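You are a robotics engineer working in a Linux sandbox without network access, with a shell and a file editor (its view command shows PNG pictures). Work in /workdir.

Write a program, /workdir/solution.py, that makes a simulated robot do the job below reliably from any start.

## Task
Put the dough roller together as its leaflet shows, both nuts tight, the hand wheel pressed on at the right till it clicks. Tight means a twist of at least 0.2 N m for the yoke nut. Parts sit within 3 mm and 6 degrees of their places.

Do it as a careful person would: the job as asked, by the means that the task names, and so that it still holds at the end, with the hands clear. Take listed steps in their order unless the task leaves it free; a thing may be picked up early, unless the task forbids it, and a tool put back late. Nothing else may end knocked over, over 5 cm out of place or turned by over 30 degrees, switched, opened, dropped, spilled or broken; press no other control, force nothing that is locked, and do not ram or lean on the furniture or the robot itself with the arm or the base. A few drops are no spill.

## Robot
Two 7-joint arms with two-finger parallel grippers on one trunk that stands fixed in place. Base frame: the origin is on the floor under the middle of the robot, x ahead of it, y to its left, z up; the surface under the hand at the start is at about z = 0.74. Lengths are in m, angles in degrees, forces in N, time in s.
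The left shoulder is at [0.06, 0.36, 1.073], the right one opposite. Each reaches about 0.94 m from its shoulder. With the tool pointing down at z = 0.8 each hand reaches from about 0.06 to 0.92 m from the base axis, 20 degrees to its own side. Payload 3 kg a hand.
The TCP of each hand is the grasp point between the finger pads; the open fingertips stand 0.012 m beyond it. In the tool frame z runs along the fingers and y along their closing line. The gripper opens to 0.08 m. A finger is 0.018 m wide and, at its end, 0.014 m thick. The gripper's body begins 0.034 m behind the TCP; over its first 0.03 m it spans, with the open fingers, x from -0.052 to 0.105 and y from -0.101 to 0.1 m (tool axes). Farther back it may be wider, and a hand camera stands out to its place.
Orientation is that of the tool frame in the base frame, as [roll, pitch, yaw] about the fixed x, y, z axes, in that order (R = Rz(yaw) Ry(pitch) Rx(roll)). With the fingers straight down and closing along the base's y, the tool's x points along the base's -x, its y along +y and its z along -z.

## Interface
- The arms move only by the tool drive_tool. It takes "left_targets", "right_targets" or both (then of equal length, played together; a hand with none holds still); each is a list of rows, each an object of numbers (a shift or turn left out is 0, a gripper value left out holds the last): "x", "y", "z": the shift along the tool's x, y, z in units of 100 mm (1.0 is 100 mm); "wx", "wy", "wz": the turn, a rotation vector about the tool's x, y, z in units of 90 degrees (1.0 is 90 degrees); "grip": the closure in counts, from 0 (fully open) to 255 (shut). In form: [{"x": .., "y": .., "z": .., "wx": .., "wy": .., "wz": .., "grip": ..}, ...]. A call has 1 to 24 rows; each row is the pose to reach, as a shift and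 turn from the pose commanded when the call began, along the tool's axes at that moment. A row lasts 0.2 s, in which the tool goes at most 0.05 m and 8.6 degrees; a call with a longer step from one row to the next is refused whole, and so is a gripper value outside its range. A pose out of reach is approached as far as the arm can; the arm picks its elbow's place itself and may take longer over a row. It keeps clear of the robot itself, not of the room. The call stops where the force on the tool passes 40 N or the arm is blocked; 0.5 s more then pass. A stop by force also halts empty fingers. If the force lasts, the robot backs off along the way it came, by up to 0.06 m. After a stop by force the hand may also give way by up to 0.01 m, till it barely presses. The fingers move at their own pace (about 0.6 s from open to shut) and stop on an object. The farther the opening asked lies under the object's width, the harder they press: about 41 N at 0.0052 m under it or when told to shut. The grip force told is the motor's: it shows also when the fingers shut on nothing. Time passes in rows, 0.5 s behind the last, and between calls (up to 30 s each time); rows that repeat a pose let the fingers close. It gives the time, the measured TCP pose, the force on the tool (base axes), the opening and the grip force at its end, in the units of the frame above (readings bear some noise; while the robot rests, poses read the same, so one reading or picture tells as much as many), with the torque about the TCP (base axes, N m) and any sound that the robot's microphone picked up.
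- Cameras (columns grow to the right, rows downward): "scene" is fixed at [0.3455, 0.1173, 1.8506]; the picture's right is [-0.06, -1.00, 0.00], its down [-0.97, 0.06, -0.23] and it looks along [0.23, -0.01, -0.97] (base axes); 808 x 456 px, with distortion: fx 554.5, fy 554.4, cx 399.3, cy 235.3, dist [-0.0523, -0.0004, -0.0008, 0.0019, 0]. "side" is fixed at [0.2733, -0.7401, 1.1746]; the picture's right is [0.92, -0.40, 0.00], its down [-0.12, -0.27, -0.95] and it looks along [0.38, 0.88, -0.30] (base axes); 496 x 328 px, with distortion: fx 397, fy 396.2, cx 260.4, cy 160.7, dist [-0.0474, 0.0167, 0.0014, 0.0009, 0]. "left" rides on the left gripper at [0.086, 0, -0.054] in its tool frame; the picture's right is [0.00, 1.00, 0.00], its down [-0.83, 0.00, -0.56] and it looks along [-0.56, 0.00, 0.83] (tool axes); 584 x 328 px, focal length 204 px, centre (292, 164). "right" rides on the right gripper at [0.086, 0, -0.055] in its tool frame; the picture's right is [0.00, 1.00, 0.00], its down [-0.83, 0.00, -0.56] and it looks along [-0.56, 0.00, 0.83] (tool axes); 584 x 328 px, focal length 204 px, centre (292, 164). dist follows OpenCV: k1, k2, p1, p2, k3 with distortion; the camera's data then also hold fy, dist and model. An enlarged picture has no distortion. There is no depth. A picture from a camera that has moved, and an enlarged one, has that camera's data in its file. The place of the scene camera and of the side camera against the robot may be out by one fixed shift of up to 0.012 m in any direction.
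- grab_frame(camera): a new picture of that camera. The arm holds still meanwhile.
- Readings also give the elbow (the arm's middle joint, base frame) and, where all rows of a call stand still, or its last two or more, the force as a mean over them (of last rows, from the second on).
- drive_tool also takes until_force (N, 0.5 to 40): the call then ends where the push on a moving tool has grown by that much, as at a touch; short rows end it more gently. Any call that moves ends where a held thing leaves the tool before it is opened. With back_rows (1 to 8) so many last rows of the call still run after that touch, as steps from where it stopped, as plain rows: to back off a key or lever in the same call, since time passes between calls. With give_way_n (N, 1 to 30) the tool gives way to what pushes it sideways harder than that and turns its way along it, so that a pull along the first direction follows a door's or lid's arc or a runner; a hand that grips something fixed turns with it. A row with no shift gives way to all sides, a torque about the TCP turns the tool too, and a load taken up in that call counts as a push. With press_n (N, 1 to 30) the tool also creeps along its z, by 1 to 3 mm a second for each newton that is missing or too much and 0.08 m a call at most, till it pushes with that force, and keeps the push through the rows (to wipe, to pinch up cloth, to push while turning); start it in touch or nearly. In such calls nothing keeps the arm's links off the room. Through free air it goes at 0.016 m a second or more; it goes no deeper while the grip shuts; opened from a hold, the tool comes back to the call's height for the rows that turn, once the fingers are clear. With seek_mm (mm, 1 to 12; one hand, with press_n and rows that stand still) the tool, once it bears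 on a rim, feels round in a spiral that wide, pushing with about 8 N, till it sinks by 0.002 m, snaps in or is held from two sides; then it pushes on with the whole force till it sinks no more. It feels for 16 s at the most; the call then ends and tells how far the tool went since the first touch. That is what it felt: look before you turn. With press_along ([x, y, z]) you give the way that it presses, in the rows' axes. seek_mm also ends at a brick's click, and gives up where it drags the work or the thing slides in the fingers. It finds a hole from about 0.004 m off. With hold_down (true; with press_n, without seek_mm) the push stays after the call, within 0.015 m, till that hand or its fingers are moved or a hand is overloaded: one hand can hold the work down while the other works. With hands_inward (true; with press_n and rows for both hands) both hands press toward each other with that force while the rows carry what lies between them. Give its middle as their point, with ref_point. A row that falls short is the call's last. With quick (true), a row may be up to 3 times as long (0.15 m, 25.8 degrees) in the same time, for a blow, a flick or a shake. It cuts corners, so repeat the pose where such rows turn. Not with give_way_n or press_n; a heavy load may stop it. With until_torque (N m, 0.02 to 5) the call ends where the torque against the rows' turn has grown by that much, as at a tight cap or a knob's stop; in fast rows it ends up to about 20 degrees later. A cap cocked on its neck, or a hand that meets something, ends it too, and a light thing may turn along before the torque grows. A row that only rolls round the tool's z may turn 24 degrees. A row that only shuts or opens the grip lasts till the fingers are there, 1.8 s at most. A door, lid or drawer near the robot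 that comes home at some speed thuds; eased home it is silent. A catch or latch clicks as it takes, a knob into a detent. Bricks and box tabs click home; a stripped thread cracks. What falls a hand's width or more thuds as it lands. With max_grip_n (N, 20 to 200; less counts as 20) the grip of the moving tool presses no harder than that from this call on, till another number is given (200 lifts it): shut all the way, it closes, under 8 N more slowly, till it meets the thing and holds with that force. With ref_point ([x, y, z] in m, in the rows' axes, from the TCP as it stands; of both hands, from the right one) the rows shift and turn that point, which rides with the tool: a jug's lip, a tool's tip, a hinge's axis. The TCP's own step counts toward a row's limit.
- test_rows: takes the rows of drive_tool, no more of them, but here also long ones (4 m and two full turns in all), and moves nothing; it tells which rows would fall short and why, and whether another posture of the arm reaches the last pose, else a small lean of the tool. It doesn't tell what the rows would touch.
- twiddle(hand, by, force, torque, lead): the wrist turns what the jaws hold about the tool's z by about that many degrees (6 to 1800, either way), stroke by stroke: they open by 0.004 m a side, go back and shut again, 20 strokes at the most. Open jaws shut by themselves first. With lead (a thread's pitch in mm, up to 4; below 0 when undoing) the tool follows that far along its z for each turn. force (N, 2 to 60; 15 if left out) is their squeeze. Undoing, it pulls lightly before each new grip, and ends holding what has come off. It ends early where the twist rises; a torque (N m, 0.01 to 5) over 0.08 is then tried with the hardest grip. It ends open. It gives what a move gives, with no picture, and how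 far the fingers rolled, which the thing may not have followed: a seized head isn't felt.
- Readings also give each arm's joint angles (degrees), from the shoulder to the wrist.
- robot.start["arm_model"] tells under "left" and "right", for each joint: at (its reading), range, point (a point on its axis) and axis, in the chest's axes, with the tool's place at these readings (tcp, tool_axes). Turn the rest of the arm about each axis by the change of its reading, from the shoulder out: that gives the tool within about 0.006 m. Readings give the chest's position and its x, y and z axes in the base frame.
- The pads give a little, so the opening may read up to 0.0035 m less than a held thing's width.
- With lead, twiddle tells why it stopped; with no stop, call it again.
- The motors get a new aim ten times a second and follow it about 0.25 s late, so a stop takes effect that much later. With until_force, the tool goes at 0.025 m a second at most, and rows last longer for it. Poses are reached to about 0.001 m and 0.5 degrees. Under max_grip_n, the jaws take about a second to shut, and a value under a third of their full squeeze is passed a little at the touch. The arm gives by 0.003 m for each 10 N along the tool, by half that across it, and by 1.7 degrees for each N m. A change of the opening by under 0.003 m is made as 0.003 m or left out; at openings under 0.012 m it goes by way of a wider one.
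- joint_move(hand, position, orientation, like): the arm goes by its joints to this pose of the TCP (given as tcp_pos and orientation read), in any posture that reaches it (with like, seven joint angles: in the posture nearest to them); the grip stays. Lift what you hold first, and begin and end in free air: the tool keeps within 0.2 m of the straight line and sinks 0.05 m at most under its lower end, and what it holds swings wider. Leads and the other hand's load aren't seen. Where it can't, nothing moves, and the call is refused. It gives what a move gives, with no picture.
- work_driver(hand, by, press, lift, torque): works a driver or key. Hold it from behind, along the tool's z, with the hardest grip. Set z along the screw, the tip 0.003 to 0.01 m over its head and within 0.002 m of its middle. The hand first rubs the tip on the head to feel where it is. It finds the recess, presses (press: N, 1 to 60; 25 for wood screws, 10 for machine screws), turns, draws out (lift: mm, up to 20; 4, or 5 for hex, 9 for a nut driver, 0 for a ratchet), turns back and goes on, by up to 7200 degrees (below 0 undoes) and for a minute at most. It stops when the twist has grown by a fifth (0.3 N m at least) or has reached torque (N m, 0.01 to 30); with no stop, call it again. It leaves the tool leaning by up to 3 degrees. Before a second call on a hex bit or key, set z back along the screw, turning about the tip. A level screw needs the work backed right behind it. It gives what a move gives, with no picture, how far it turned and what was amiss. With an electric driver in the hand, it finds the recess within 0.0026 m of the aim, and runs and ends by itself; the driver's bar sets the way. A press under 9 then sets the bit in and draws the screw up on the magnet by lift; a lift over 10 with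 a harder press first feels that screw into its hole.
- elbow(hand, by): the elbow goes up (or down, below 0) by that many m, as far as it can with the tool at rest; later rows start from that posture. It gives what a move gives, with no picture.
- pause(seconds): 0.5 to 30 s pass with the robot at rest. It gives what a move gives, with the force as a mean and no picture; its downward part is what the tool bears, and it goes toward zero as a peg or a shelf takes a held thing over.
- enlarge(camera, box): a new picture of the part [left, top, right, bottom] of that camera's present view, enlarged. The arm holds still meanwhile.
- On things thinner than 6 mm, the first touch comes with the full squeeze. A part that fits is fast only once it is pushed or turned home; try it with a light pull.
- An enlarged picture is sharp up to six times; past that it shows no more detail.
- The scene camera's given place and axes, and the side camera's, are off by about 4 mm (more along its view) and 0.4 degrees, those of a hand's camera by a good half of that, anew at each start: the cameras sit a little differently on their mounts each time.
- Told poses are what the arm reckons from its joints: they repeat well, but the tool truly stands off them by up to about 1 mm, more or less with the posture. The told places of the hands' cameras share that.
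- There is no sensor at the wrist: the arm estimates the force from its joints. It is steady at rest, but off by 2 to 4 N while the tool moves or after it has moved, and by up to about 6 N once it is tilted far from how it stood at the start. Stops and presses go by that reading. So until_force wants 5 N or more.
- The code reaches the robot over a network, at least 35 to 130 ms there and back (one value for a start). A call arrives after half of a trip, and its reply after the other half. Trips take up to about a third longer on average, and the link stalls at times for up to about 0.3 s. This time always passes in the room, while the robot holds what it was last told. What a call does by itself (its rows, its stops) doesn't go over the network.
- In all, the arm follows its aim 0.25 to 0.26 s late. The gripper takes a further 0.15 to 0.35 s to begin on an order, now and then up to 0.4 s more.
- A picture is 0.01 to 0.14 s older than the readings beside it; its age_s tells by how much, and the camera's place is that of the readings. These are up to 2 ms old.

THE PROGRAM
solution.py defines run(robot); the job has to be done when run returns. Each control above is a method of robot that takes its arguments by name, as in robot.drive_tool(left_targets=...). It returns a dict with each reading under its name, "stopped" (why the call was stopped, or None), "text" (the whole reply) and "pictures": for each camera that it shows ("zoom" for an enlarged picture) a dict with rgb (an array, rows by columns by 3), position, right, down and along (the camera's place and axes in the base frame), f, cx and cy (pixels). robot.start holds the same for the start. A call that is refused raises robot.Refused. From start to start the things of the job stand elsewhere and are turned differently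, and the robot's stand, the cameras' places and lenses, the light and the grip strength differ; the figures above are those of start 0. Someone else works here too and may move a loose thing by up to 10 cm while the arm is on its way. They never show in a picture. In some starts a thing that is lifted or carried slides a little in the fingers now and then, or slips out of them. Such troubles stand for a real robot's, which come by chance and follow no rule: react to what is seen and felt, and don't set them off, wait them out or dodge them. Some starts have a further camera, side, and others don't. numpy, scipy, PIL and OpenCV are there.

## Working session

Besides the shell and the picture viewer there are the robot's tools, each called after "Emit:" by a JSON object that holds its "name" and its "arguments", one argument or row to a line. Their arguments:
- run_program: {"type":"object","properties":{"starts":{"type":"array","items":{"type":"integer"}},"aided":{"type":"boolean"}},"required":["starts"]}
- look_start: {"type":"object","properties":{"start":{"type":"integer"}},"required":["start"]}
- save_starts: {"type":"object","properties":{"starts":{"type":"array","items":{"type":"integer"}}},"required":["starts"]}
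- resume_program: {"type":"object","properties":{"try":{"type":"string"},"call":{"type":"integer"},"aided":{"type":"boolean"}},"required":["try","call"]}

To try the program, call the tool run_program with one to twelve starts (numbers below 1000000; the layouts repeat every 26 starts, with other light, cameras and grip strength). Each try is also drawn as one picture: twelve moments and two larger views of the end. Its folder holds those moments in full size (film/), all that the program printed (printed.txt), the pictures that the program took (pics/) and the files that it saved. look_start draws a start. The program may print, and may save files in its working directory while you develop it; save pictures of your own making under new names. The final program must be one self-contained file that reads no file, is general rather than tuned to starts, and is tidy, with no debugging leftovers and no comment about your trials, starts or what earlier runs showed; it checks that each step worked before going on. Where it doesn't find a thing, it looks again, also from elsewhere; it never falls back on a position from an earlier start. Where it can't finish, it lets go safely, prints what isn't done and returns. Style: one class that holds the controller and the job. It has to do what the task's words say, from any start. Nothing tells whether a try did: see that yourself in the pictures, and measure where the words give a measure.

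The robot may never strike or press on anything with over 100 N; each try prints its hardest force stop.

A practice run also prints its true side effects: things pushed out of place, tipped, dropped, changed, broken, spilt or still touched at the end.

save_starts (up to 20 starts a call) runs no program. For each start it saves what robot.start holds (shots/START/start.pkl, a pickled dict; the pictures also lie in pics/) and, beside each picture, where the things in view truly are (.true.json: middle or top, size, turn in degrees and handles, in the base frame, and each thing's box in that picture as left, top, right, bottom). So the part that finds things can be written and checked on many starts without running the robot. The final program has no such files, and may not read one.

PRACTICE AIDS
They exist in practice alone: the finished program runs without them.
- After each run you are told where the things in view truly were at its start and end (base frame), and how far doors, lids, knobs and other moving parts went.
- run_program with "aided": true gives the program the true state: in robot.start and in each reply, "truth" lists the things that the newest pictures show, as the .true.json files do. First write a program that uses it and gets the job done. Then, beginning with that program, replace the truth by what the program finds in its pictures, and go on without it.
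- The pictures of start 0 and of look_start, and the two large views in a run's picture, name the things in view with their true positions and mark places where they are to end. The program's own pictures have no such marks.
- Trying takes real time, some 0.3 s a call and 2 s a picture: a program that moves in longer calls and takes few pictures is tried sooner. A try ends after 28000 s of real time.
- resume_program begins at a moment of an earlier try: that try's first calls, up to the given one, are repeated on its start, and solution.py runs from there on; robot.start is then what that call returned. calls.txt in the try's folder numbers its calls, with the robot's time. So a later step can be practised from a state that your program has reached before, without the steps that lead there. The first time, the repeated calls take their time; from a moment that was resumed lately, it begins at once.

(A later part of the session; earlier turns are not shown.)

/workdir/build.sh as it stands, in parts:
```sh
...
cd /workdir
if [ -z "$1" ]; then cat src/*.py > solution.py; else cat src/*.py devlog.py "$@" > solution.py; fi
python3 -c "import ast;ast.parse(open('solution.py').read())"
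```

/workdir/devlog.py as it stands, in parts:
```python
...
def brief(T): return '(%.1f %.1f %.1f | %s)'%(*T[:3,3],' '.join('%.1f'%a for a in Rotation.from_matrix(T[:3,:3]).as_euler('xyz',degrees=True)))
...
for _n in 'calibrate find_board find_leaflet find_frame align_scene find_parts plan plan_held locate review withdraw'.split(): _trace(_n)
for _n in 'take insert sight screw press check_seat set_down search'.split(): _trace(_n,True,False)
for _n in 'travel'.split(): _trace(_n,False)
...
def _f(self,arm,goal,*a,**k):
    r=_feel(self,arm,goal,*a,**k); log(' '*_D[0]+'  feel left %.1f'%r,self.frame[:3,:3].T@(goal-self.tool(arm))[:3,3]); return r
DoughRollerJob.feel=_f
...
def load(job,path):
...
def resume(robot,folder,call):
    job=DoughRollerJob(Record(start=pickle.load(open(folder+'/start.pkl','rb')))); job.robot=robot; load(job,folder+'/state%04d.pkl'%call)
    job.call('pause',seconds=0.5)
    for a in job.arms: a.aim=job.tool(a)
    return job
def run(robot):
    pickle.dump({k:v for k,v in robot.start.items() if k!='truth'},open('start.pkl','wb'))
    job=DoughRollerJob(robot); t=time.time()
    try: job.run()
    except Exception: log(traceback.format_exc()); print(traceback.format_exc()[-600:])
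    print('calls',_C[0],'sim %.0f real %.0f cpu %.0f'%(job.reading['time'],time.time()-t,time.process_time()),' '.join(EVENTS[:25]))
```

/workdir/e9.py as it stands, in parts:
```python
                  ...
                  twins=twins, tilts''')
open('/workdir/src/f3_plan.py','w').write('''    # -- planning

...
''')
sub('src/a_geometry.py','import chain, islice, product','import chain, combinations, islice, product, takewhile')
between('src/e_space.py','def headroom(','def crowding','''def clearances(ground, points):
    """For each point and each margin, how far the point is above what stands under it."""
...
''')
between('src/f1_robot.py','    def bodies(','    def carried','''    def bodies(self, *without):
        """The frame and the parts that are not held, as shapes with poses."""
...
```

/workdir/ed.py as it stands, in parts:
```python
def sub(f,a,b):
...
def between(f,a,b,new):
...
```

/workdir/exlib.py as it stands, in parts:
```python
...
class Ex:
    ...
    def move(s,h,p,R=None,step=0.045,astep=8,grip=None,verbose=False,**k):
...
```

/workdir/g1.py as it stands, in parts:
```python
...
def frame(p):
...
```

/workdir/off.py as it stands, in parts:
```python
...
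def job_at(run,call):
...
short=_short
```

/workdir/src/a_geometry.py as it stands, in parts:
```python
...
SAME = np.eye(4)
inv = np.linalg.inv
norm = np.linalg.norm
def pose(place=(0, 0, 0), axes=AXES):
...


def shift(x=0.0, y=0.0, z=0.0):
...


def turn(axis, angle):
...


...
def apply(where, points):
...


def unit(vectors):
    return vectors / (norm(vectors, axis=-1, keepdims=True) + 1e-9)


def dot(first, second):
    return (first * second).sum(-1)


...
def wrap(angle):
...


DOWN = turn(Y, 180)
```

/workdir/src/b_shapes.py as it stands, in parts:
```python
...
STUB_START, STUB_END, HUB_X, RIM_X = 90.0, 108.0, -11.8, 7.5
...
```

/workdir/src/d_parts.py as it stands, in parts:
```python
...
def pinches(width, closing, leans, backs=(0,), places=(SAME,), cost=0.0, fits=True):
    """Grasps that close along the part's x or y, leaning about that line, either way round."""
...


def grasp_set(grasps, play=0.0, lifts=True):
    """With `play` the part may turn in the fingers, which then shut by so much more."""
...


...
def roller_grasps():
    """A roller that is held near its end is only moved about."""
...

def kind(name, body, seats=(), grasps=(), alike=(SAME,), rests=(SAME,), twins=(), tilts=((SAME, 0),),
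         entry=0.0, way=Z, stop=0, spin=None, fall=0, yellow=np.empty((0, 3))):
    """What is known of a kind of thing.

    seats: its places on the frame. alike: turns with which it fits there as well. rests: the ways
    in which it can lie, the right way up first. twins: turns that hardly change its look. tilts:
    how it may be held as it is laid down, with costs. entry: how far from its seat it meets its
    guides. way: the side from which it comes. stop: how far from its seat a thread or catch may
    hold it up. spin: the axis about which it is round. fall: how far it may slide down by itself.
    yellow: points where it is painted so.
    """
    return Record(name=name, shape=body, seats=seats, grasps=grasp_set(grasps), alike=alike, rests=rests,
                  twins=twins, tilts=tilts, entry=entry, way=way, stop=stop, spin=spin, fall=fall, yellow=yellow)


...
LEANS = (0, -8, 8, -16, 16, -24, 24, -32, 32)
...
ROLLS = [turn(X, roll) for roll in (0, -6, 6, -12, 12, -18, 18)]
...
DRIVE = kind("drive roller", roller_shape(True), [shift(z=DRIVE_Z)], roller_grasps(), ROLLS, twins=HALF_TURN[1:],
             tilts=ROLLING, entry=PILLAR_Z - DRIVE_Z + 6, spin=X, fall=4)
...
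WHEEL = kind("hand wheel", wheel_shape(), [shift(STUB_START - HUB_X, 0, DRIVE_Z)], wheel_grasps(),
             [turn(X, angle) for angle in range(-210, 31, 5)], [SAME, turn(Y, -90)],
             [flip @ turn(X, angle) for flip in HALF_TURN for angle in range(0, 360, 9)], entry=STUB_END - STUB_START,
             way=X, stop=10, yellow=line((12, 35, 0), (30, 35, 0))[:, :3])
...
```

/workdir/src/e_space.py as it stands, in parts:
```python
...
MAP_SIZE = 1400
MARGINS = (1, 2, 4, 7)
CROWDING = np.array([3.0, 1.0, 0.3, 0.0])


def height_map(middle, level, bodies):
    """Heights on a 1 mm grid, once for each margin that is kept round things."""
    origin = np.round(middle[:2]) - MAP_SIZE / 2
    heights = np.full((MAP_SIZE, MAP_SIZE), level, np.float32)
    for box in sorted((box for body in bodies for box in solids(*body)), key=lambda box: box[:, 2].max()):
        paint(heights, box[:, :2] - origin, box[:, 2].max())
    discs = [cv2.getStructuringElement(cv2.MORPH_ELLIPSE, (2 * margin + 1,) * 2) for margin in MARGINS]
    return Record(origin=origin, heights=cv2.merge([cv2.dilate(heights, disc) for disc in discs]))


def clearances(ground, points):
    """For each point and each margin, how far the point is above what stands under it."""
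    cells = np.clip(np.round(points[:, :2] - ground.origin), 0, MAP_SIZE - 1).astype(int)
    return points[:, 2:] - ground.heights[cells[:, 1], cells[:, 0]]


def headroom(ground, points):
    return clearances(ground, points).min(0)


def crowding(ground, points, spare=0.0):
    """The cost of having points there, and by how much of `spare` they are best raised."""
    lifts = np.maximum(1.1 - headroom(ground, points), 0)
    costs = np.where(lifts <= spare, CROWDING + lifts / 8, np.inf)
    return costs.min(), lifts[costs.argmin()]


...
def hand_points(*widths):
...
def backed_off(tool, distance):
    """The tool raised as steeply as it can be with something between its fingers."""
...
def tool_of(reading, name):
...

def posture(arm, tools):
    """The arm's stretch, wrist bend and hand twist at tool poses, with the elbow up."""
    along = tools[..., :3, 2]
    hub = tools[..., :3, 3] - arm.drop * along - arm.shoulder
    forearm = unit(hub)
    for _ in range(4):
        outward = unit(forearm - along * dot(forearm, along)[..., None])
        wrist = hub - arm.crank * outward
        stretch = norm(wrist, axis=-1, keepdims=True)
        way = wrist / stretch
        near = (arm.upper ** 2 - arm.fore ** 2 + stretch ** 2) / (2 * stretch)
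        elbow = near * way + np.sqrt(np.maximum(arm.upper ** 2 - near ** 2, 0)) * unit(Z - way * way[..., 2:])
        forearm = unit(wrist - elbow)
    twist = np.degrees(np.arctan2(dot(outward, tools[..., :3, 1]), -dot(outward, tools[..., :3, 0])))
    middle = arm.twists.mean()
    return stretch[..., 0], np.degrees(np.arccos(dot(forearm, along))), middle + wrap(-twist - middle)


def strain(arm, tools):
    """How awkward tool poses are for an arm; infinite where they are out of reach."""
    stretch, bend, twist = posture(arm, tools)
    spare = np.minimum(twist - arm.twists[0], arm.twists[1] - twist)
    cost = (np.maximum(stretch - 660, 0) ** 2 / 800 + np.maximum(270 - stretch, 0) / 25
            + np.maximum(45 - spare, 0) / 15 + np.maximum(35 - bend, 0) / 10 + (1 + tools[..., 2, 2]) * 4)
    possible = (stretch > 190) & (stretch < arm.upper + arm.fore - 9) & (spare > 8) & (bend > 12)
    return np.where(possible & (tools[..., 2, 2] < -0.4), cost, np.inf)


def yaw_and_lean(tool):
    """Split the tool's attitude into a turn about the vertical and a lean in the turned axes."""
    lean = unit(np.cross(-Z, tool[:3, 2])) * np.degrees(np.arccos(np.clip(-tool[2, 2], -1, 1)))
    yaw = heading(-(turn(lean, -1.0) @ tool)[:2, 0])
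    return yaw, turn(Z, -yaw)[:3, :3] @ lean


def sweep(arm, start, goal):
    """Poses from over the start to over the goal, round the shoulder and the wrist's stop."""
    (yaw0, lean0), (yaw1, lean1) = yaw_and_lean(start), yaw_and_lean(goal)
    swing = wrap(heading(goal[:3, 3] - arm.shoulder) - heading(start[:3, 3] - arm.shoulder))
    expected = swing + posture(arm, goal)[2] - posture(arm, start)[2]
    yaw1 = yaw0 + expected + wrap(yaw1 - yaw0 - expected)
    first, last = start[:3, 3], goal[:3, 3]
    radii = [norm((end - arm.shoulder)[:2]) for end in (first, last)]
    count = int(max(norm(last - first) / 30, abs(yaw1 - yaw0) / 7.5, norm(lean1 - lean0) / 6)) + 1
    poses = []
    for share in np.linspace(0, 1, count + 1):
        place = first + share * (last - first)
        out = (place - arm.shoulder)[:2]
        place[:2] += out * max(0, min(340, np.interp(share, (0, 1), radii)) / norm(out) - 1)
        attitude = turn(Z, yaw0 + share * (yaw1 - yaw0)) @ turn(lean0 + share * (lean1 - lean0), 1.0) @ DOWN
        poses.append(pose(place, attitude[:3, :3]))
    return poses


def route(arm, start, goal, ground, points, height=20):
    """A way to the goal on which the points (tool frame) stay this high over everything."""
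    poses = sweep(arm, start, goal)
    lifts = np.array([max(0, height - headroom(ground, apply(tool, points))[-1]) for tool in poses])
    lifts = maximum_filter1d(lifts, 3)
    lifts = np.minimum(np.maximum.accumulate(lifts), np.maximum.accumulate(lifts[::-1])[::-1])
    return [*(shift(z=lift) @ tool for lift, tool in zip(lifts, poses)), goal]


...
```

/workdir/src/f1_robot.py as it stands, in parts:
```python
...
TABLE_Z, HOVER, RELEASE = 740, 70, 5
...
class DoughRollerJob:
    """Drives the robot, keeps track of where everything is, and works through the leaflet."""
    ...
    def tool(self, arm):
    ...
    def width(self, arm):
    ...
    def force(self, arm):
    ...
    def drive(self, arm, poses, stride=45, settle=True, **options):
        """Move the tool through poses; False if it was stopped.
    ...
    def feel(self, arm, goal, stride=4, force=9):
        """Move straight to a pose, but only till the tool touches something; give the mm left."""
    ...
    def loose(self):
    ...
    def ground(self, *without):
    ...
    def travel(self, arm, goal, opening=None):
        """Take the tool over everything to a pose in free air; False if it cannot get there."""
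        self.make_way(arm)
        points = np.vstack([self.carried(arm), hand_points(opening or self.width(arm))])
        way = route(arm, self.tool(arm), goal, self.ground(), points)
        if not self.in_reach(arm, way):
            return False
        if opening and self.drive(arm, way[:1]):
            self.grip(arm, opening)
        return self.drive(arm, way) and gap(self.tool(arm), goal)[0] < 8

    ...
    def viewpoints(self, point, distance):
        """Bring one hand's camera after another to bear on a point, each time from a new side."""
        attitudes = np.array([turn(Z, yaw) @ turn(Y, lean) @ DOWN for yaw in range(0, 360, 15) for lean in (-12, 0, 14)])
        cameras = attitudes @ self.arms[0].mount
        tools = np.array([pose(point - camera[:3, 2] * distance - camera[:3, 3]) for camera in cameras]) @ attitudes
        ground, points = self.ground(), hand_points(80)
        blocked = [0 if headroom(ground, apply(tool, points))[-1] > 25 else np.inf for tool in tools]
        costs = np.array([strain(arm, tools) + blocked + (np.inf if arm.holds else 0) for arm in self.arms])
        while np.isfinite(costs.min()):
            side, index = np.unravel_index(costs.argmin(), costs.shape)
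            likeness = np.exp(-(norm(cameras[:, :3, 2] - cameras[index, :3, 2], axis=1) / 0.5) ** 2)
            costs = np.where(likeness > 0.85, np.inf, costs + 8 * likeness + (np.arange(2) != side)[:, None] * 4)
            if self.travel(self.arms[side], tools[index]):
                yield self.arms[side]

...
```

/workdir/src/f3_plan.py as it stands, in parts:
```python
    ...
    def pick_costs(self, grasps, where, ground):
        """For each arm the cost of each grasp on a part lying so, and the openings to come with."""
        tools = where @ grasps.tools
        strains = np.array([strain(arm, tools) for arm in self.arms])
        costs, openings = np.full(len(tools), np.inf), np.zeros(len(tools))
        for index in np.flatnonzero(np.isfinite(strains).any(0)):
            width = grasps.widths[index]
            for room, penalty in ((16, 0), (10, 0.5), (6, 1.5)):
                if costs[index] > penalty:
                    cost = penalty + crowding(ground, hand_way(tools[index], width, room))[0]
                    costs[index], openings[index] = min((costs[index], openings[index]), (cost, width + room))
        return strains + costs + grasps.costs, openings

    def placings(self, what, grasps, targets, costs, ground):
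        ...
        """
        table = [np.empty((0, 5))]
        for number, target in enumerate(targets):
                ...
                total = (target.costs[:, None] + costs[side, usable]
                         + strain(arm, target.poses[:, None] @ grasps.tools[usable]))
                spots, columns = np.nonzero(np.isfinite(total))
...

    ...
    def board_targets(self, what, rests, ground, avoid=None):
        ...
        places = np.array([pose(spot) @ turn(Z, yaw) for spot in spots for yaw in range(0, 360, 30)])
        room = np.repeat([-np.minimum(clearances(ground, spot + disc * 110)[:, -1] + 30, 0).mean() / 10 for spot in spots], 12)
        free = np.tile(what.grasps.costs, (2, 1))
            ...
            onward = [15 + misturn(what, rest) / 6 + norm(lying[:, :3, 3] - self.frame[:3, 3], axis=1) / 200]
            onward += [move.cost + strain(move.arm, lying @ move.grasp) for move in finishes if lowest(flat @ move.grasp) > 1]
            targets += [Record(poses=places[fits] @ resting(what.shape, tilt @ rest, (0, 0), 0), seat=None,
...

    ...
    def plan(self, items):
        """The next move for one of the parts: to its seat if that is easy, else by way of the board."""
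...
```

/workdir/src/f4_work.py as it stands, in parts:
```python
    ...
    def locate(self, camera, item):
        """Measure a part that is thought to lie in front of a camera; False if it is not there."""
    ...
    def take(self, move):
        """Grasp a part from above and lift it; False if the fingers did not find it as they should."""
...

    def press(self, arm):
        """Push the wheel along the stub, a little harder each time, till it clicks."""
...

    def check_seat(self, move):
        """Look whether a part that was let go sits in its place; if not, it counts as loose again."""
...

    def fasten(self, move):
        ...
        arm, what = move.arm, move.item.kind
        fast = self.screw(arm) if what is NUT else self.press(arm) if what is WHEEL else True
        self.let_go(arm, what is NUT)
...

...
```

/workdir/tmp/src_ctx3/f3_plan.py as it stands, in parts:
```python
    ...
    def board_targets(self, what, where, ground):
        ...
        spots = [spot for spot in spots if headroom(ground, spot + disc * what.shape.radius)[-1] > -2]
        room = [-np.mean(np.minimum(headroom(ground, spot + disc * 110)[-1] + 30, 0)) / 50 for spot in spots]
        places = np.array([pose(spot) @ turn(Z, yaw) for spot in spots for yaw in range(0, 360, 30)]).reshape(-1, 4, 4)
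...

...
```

```bash
cd /workdir; cat ed.py; cp -r src tmp/src_ctx5; python3 - <<'E'
from ed import *
sub('src/e_space.py','''CROWDING = np.array([3.0, 1.0, 0.3, 0.0])
''','''CROWDING = np.array([3.0, 1.0, 0.3, 0.0])
# Balls that enclose the wrist's joint and the forearm: how far to the right and how far back.
BALL_RADIUS, BALL_GRID = 60, 5
BALLS = np.array([(-15, 0), (20, 0), (55, 0), (90, 0), (80, 70), (45, 140), (0, 210)])
''')
sub('src/e_space.py','''    """Heights on a 1 mm grid, once for each margin that is kept round things."""
''','''    """Heights on a 1 mm grid, once for each margin that is kept round things.

    `domes` tells, on a coarser grid, how low the middle of one of the wrist's balls may come.
    """
''')
sub('src/e_space.py','''    discs = [cv2.getStructuringElement(cv2.MORPH_ELLIPSE, (2 * margin + 1,) * 2) for margin in MARGINS]
    return Record(origin=origin, heights=cv2.merge([cv2.dilate(heights, disc) for disc in discs]))
''','''    maps = [widened(heights, margin) for margin in MARGINS]
    coarse = maps[1][2::BALL_GRID, 2::BALL_GRID]
    domes = [widened(coarse, ring) + np.sqrt(BALL_RADIUS ** 2 - (BALL_GRID * (ring - 0.5)) ** 2) for ring in range(1, 13)]
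    return Record(origin=origin, heights=cv2.merge(maps), domes=np.max(domes, axis=0))
''')
sub('src/e_space.py','''def height_map(''','''def widened(heights, radius):
    return cv2.dilate(heights, cv2.getStructuringElement(cv2.MORPH_ELLIPSE, (2 * radius + 1,) * 2))


def height_map(''')
between('src/e_space.py','def posture(arm, tools):','def yaw_and_lean','''def posture(arm, tools):
    """How the arm stands at tool poses with its elbow up, and where the balls of its wrist are."""
    along = tools[..., :3, 2]
    hub = tools[..., :3, 3] - arm.drop * along - arm.shoulder
    forearm = unit(hub)
    for _ in range(4):
        outward = unit(forearm - along * dot(forearm, along)[..., None])
        wrist = hub - arm.crank * outward
        stretch = np.sqrt(dot(wrist, wrist))[..., None]
        way = wrist / stretch
        near = (arm.upper ** 2 - arm.fore ** 2 + stretch ** 2) / (2 * stretch)
        elbow = near * way + np.sqrt(np.maximum(arm.upper ** 2 - near ** 2, 0)) * unit(Z - way * way[..., 2:])
        forearm = unit(wrist - elbow)
    twist = np.degrees(np.arctan2(dot(outward, tools[..., :3, 1]), -dot(outward, tools[..., :3, 0])))
    middle = arm.twists.mean()
    balls = (wrist + arm.shoulder)[..., None, :] + BALLS @ np.stack([np.cross(along, outward), -forearm], -2)
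    return Record(stretch=stretch[..., 0], bend=np.degrees(np.arccos(dot(forearm, along))),
                  twist=middle + wrap(-twist - middle), balls=balls)


def wrist_room(ground, balls):
    """How far wrist and forearm are above what stands under them."""
    cells = (np.clip(balls[..., :2] - ground.origin, 0, MAP_SIZE - 1) / BALL_GRID).astype(int)
    return (balls[..., 2] - ground.domes[cells[..., 1], cells[..., 0]]).min(-1)


def strain(arm, tools, ground):
    """How awkward tool poses are for an arm; infinite where it cannot take them."""
    stance = posture(arm, tools)
    stretch, room = stance.stretch, wrist_room(ground, stance.balls)
    spare = np.minimum(stance.twist - arm.twists[0], arm.twists[1] - stance.twist)
    cost = (np.maximum(stretch - 660, 0) ** 2 / 800 + np.maximum(270 - stretch, 0) / 25 + np.maximum(45 - spare, 0) / 15
            + np.maximum(35 - stance.bend, 0) / 10 + np.maximum(20 - room, 0) / 6 + (1 + tools[..., 2, 2]) * 4)
    reached = (stretch > 190) & (stretch < arm.upper + arm.fore - 9) & (spare > 8) & (stance.bend > 12)
    return np.where(reached & (room > 2) & (tools[..., 2, 2] < -0.4), cost, np.inf)


''')
sub('src/e_space.py','posture(arm, goal)[2] - posture(arm, start)[2]','posture(arm, goal).twist - posture(arm, start).twist')
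sub('src/e_space.py','''    lifts = np.array([max(0, height - headroom(ground, apply(tool, points))[-1]) for tool in poses])
    lifts = maximum_filter1d(lifts, 3)
''','''    rooms = np.minimum([headroom(ground, apply(tool, points))[-1] for tool in poses],
                       wrist_room(ground, posture(arm, np.array(poses)).balls))
    lifts = maximum_filter1d(np.maximum(height - rooms, 0), 3)
''')
sub('src/f1_robot.py','strain(arm, tools) + blocked','strain(arm, tools, ground) + blocked')
sub('src/f3_plan.py','strain(arm, tools) for','strain(arm, tools, ground) for')
sub('src/f3_plan.py','grasps.tools[usable]))','grasps.tools[usable], ground))')
sub('src/f3_plan.py','lying @ move.grasp)','lying @ move.grasp, ground)')
sub('src/a_geometry.py','''    return vectors / (norm(vectors, axis=-1, keepdims=True) + 1e-9)''','''    return vectors / (np.sqrt(dot(vectors, vectors))[..., None] + 1e-9)''')
sub('src/a_geometry.py','''    return (first * second).sum(-1)''','''    return np.einsum("...i,...i", first, second)''')
E
cat > t21.py <<'E'
from off import *
job=job_at('020_start4',112); arm=job.arms[0]
def fk(st,name,q):
    m=st['arm_model'][name]; T=SAME; pts=[];ax=[]
    for p,a,q0,q1 in zip(m['point'],m['axis'],m['at'],q):
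        p=np.array(p)*1000+np.array(st['chest position'])*1000
        pts.append(apply(T,p)); ax.append(T[:3,:3]@a)
        T=T@pose(p)@turn(a,q1-q0)@pose(-p)
    return pts,ax,apply(T,np.array(m['tcp'])*1000+np.array(st['chest position'])*1000)
st=job.robot.start
pts,ax,tcp=fk(st,'left',[29.8, 68.9, -11.8, 62.7, 32.7, 21.8, -131.9])
T=tool_of(dict(left_tcp_pos=[0.8431, 0.0524, 0.7815],left_orientation=[151.1, -6.4, 49.0]),'left')
print(tcp,pts[3],pts[5],-ax[5])
P=posture(arm,T); print(P.stretch,P.bend,P.twist); print(P.balls)
t=time.time(); g=job.ground(); print(time.time()-t)
print(wrist_room(g,P.balls))
for s in (-1,1):
  for top in [(s*75,19.2,132),(s*75,-19.2,122)]:
    q=apply(job.frame,top)-pts[5]; al=q@-ax[5]; print(top,al,norm(q+ax[5]*al))
E
python3 t21.py
```

```text
def sub(f,a,b):
    f='/workdir/'+f; s=open(f).read(); assert s.count(a)==1,(f,s.count(a),a); open(f,'w').write(s.replace(a,b,1))
def between(f,a,b,new):
    f='/workdir/'+f; s=open(f).read(); i=s.index(a); j=s.index(b,i+1) if b else len(s); open(f,'w').write(s[:i]+new+s[j:])
[843.23  52.09 782.26] [ 349.48  213.72 1111.41] [674.96  98.72 924.17] [-0.07 -0.97  0.24]
681.2665646317585 30.95497536739469 -117.39606458706956
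[[ 683.42  134.72  917.77]
 [ 673.23  101.51  922.04]
 [ 663.04   68.3   926.31]
 [ 652.85   35.09  930.58]
 [ 599.24   66.44  964.39]
 [ 552.9   121.52  995.14]
 [ 509.48  186.09 1024.67]]
0.1017296314239502
-17.213872248081316
(-75, 19.2, 132) 25.18233519233786 47.443046121138885
(-75, -19.2, 122) 43.75211540805303 72.89270155742115
(75, 19.2, 132) 145.51155932562 109.21176166732383
(75, -19.2, 122) 164.08133954133513 102.57173272647344
```

```bash
cd /workdir; export OMP_NUM_THREADS=1; python3 - <<'E'
from ed import *
between('src/d_parts.py','def roller_grasps():','def rough_grasps','''def roller_grasps():
    """Near the middle, as a roller droops out of the fingers otherwise."""
    rolls = [*ROLLS, turn(X, -21), turn(X, 21)]
    return [grasp for x in (0, -12, 12, -24, 24, -33, 33) for grasp in pinches(
        36, Y, LEANS, (2, 7), [shift(x) @ roll for roll in rolls], (x / 16) ** 2, abs(x) < 30)]


def drag_grasps(what):
    """Toward an end, for pulling a roller along its axis."""
    ends = [(way * x, width) for way in (-1, 1) for x, width in ((50, 36), (74, 12), (82, 12))] + [(99, 10)] * (what is DRIVE)
    return grasp_set([grasp for x, width in ends for grasp in pinches(
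        width, Y, range(-35, 36, 7), (4, 8), [shift(x) @ turn(X, roll) for roll in range(-28, 29, 7)], fits=False)], 2, False)


''')
E
cat > t22.py <<'E'
from t2 import *
import cProfile,pstats
job=job_at('020_start4',112)
pr=cProfile.Profile(); pr.enable()
m=job.plan([p for p in job.loose() if p.kind is DRIVE]); print(short(m))
pr.disable(); pstats.Stats(pr).sort_stats('cumtime').print_stats(22)
E
python3 t22.py | cut -c1-150
```

```text
<move drive roller left cost 7.5 lift 0.0 w 10/26 grasp (99.0 -2.9 7.5 | 159.0 0.0 -180.0) to (893.9 96.5 769.6 | -0.0 -0.2 -135.0)>
         1821171 function calls (1821169 primitive calls) in 11.454 seconds

   Ordered by: cumulative time
   List reduced from 272 to 22 due to restriction <22>

   ncalls  tottime  percall  cumtime  percall filename:lineno(function)
        1    0.001    0.001   11.454   11.454 <string>:47(g)
        1    0.000    0.000   11.451   11.451 job:433(plan)
        1    0.000    0.000   11.318   11.318 {built-in method builtins.next}
        2    0.000    0.000   11.248    5.624 job:392(relay_moves)
        7    0.067    0.010   10.127    1.447 job:352(board_targets)
     1086    0.045    0.000    9.022    0.008 job:307(placings)
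        6    0.001    0.000    8.847    1.475 job:383(effort)
     1086    0.022    0.000    8.654    0.008 /workdir/src/e_space.py:98(ranked)
     6853    0.084    0.000    8.622    0.001 job:324(surcharge)
     7373    0.085    0.000    6.401    0.001 /workdir/src/e_space.py:40(crowding)
     7403    0.009    0.000    6.297    0.001 /workdir/src/e_space.py:36(headroom)
    23783    3.440    0.000    3.818    0.000 /workdir/src/e_space.py:30(clearances)
    43970    3.577    0.000    3.577    0.000 {method 'reduce' of 'numpy.ufunc' objects}
    16337    0.011    0.000    3.159    0.000 {method 'min' of 'numpy.ndarray' objects}
     7373    0.030    0.000    1.507    0.000 /workdir/src/e_space.py:77(hand_way)
    32528    1.118    0.000    1.126    0.000 /workdir/src/a_geometry.py:56(apply)
     3785    0.455    0.000    0.895    0.000 /workdir/src/b_shapes.py:205(touches)
       24    0.000    0.000    0.885    0.037 job:338(moves)
       24    0.007    0.000    0.716    0.030 job:294(pick_costs)
      803    0.036    0.000    0.501    0.001 /workdir/src/e_space.py:174(strain)
    11159    0.234    0.000    0.449    0.000 /workdir/src/e_space.py:62(hand_points)
```

```bash
cd /workdir; export OMP_NUM_THREADS=1; grep -n "sight FAILED" -B6 runs/020_start1/log.txt | cut -c1-160 | head -20; python3 - <<'E'
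from ed import *
sub('src/e_space.py','heights=cv2.merge(maps), domes=np.max(domes, axis=0))','heights=np.reshape(maps, (len(maps), -1)), domes=np.max(domes, axis=0), targets={})')
between('src/e_space.py','def clearances(','def crowding','''def clearances(ground, points):
    """For each margin and each point, how far the point is above what stands under it."""
    columns, rows = (np.clip(points[:, k] + (0.5 - ground.origin[k]), 0, MAP_SIZE - 1).astype(int) for k in (0, 1))
    return points[:, 2] - ground.heights.take(rows * MAP_SIZE + columns, axis=1)


def headroom(ground, points):
    return clearances(ground, points).min(1)


''')
sub('src/f3_plan.py','disc * 110)[:, -1]','disc * 110)[-1]')
sub('src/d_parts.py','''def kind(name''','''def hub_pushes():
    """Tool poses, from the middle of the hub's face, with the edge of the shut fingertips on it."""
    return np.array([turn(X, roll) @ turn(Y, lean) @ shift(9, 0, 12) @ turn(Z, flip) @ DOWN
                     for roll in range(-40, 41, 10) for lean in range(10, 51, 5) for flip in (0, 180)])


def kind(name''')
between('src/f4_work.py','    def press(self, arm):','    def check_seat','''    def press(self, arm, most):
        """Push along the stub, a little harder each time, till the wheel clicks or so many N are reached."""
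        way, rest = -self.frame[:3, 0], self.force(arm)
        for _ in range(24):
            if "snap" in self.sounds or (rest - self.force(arm)) @ way > most:
                break
            self.drive(arm, [pose(way * 1.3) @ arm.aim], settle=False)
        return "snap" in self.sounds

    def push_hub(self, item):
        """Press a wheel that hangs on the stub straight home with the shut fingertips."""
        ground, points = self.ground(), hand_points(0)
        out = max(0, apply(inv(self.frame @ WHEEL.seats[0]), item.where[:3, 3])[0])
        tools = self.frame @ WHEEL.seats[0] @ shift(out + RIM_X) @ hub_pushes()
        costs = [crowding(ground, apply(tool, points[points[:, 2] < -8]))[0] for tool in tools]
        costs = np.array([strain(arm, tools, ground) + costs for arm in self.arms])
        for side, index in np.transpose(np.unravel_index(costs.argsort(None)[:6], costs.shape)):
            arm, start = self.arms[side], pose(self.frame[:3, 0] * 6) @ tools[index]
            if np.isfinite(costs[side, index]) and self.travel(arm, backed_off(start, HOVER), 0):
                if self.feel(arm, start, 5) < 3:
                    self.drive(arm, [pose(self.frame[:3, 0] * 1.5) @ tools[index]], 4)
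                    self.press(arm, 34)
                self.drive(arm, [start, backed_off(start, HOVER)], 15)
                return

''')
sub('src/f1_robot.py','''hand_points(opening or self.width(arm))])''','''hand_points(self.width(arm) if opening is None else opening)])''')
sub('src/f1_robot.py','''        if opening and self.drive''','''        if opening is not None and self.drive''')
sub('src/f4_work.py','self.press(arm) if','self.press(arm, 20) if')
sub('devlog.py',"'take insert sight screw press ","'take insert sight screw press push_hub ")
sub('devlog.py',"""self.frame[:3,:3].T@(goal-self.tool(arm))[:3,3]); return r""","""self.frame[:3,:3].T@(goal-self.tool(arm))[:3,3],wrist_check(self,arm)); return r
START=[None]
def wrist_check(job,arm):
    st=START[0]; m=st['arm_model'][arm.name]; T=SAME; c=np.array(st['chest position'])*1000
    for k,(p,a,q0,q1) in enumerate(zip(m['point'],m['axis'],m['at'],job.reading[arm.name+'_joint angles'])):
        p=np.array(p)*1000+c
        if k==5: W,A=apply(T,p),T[:3,:3]@a
        T=T@pose(p)@turn(a,q1-q0)@pose(-p)
    P=posture(arm,job.tool(arm)); d=unit(P.balls[3]-P.balls[0]); A=A*np.sign(A@d)
    return 'wrist err %s %s bend %.0f str %.0f'%((W-15*A-P.balls[0]).round(),(W+90*A-P.balls[3]).round(),P.bend,P.stretch)""")
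sub('devlog.py',"""    job=DoughRollerJob(Record(start=pickle.load(open(folder+'/start.pkl','rb')))); job.robot=robot;""","""    START[0]=pickle.load(open(folder+'/start.pkl','rb')); job=DoughRollerJob(Record(start=START[0])); job.robot=robot;""")
sub('devlog.py',"""    job=DoughRollerJob(robot); t=time.time()""","""    START[0]=robot.start; job=DoughRollerJob(robot); t=time.time()""")
E
cat > x8.py <<'E'
def run(robot):
    job=resume(robot,'/workdir/runs/020_start0',423); arm=job.arms[1]
    item=[p for p in job.parts if p.kind is WHEEL][0]
    print(job.locate(arm,item), brief(inv(job.frame)@item.where))
    job.push_hub(item); print(job.sounds)
    print(job.locate(arm,item), brief(inv(job.frame)@item.where))
    print(open('log.txt').read())
E
./build.sh x8.py
```

```text
532-   feel left 0.4 [-0.22 -0.33 -0.11]
533- > sight #404 t1054
534-    fit240 p405 chute 0.60/110 (702.2 -39.0 854.7 | -0.2 0.4 45.0) d [ 0.27  0.14  0.04  0.11  0.12 -0.02] n1
535-    fit241 p405 chute 0.60/110 (702.2 -39.0 854.7 | -0.2 0.5 44.9) d [ 0.28  0.2   0.07  0.1   0.16 -0.05] n36
536-    fit242 p405 frame 0.03/3 (667.9 -4.6 752.6 | 0.1 -0.2 -135.1) d [-0.58 -0.42 -0.07 -0.    0.   -0.21] n1
537-    fit243 p405 frame 0.02/-0 (667.7 -8.4 752.7 | 0.1 -0.2 -133.0) d [ 2.33  2.15  0.    0.01 -0.    1.95] n1
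538: < sight FAILED cpu 0.9
```

Emit:
{"name": "resume_program", "arguments": {
  "try": "020_start0",
  "call": 409
}}

```text
start 0: the program ran to its end; ended at 937 s after 22 calls; force stops 0; side effects: none; picture: runs/024_start0/film.png
truly, at the start (base frame, m): roller frame middle [0.687, 0.064, 0.818], turned 141.0 degrees; drive roller middle [0.765, 0.336, 0.772], turned 0.0 degrees; pressure roller middle [0.695, 0.345, 0.772], turned 0.0 degrees; bronze bearing middle [0.844, 0.387, 0.752], turned -153.0 degrees; blue spacer middle [0.503, 0.071, 0.77], turned 132.0 degrees; roller yoke middle [0.768, -0.199, 0.758], turned -80.0 degrees; dough chute middle [0.533, 0.428, 0.759], turned 118.0 degrees; bronze bearing middle [0.669, 0.213, 0.763], turned -171.0 degrees; blue spacer middle [0.527, 0.15, 0.77], turned -107.0 degrees; roller yoke middle [0.514, -0.054, 0.758], turned 123.0 degrees; dough chute middle [0.537, -0.184, 0.759], turned -40.0 degrees; yoke nut middle [0.658, -0.085, 0.759], turned -29.0 degrees; yoke nut middle [0.636, -0.209, 0.759], turned -163.0 degrees; hand wheel middle [0.746, -0.276, 0.792], turned 180.0 degrees
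truly, at the end (base frame, m): roller frame middle [0.687, 0.063, 0.818], turned 141.0 degrees; drive roller middle [0.682, 0.068, 0.819], turned -129.0 degrees; pressure roller middle [0.688, 0.063, 0.855], turned 51.0 degrees; bronze bearing middle [0.746, 0.016, 0.808], turned 141.0 degrees; blue spacer middle [0.746, 0.016, 0.837], turned -39.0 degrees; roller yoke middle [0.745, 0.016, 0.869], turned -39.0 degrees; dough chute middle [0.657, 0.027, 0.837], turned -39.0 degrees; bronze bearing middle [0.629, 0.111, 0.808], turned 141.0 degrees; blue spacer middle [0.629, 0.111, 0.837], turned -39.0 degrees; roller yoke middle [0.63, 0.111, 0.869], turned 141.0 degrees; dough chute middle [0.718, 0.101, 0.837], turned -40.0 degrees; yoke nut middle [0.733, 0.001, 0.882], turned 139.0 degrees; yoke nut middle [0.617, 0.096, 0.882], turned -117.0 degrees; hand wheel middle [0.602, 0.133, 0.819], turned 51.0 degrees; dough roller board middle [0.645, 0.07, 0.755], turned -90.0 degrees; dough roller leaflet middle [0.959, 0.109, 0.873], turned -89.0 degrees
 -38.1) F [-0.4, 0.0, -0.9] T [0.25, -0.08, 0.0] w 16.6
> locate #424 t913 right <hand wheel (606.4 127.8 819.5 | -38.9 -0.1 141.1)>
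   fit001 p425 hand wheel 0.33/59 (606.2 128.8 819.3 | -38.4 -0.4 141.0) d [ 0.8  -0.36 -0.59  0.54 -0.2  -0.22] n4
   fit002 p425 hand wheel 0.33/59 (606.2 128.9 819.1 | -38.2 -0.4 141.0) d [ 0.04  0.06 -0.17  0.22  0.02 -0.  ] n3
   rec003 p425 hand wheel 0.06/4 (605.4 138.3 791.9 | 15.1 0.0 142.6)
< locate FAILED cpu 5.3
> push_hub #425 t913
    . 427  (569.7 117.9 894.0 | 179.7 -22.5 -38.1) F [-0.4, 0.1, -0.9] T [0.25, -0.09, 0.0] w 0.0
   . 429 9 (586.3 145.8 825.8 | 179.9 -29.8 -39.6) F [1.3, 0.2, 0.9] T [0.16, 0.09, -0.21] w 0.0
   feel left 0.5 [ 0.3  -0.1   0.39] wrist err [10. -5.  6.] [16.  9.  3.] bend 65 str 643
 > press #430 t925
    . 431  (590.6 142.6 826.2 | 179.9 -29.8 -39.6) F [0.8, 0.9, -0.5] T [0.01, 0.01, -0.18] w 0.0
    . 432  (591.4 141.6 826.0 | 179.9 -29.8 -39.6) F [0.8, 1.7, -0.6] T [0.0, 0.06, -0.25] w 0.0
    . 433  (591.6 141.4 826.0 | 179.9 -29.7 -39.5) F [-0.5, 3.1, -1.1] T [-0.01, 0.07, -0.21] w 0.0
    . 434  (592.1 141.5 826.0 | 179.9 -29.7 -39.5) F [-2.1, 3.5, -0.9] T [0.03, 0.08, -0.22] w 0.0
    . 435  (592.3 141.9 826.2 | 179.9 -29.6 -39.4) F [-3.7, 4.9, -1.4] T [0.07, 0.05, -0.16] w 0.0
    . 436  (592.2 141.7 826.2 | 179.9 -29.6 -39.3) F [-4.4, 5.5, -1.2] T [0.04, 0.06, -0.15] w 0.0
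    . 437  (592.3 141.7 826.3 | 179.9 -29.5 -39.3) F [-7.1, 7.4, -1.6] T [0.07, 0.1, -0.21] w 0.0
    . 438  (592.4 141.7 826.4 | 179.9 -29.4 -39.3) F [-8.8, 8.9, -1.7] T [0.09, 0.11, -0.22] w 0.0
    . 439  (592.5 141.7 826.4 | 179.9 -29.4 -39.2) F [-10.3, 10.1, -0.7] T [0.08, 0.11, -0.23] w 0.0
    . 440  (592.5 141.7 826.2 | 179.9 -29.4 -39.2) F [-10.3, 10.1, -0.8] T [0.1, 0.1, -0.23] w 0.0
    . 441  (592.6 141.9 826.3 | 179.9 -29.3 -39.2) F [-14.1, 11.2, -0.7] T [0.1, 0.08, -0.27] w 0.0
    . 442  (592.6 141.7 826.5 | 179.9 -29.2 -39.1) F [-14.0, 12.6, -2.2] T [0.14, 0.08, -0.21] w 0.0
    ! 443 drive_tool right  heard: snap
    . 443  (593.4 141.2 826.7 | -180.0 -29.2 -39.2) F [-14.0, 12.6, -1.0] T [0.14, 0.11, -0.26] w 0.0
> locate #444 t936 right <hand wheel (606.4 127.8 819.5 | -38.9 -0.1 141.1)>
   fit004 p445 hand wheel 0.39/70 (608.8 127.6 819.5 | -38.9 -0.5 140.6) d [-1.98 -1.03 -0.81  0.06  0.01 -0.56] n4
   fit005 p445 hand wheel 0.39/70 (608.8 127.6 819.5 | -38.8 -0.5 140.6) d [-0.01 -0.04  0.    0.07  0.01 -0.01] n3
   rec006 p445 hand wheel 0.07/42 (603.0 129.4 792.0 | -132.1 0.6 -38.9)
```

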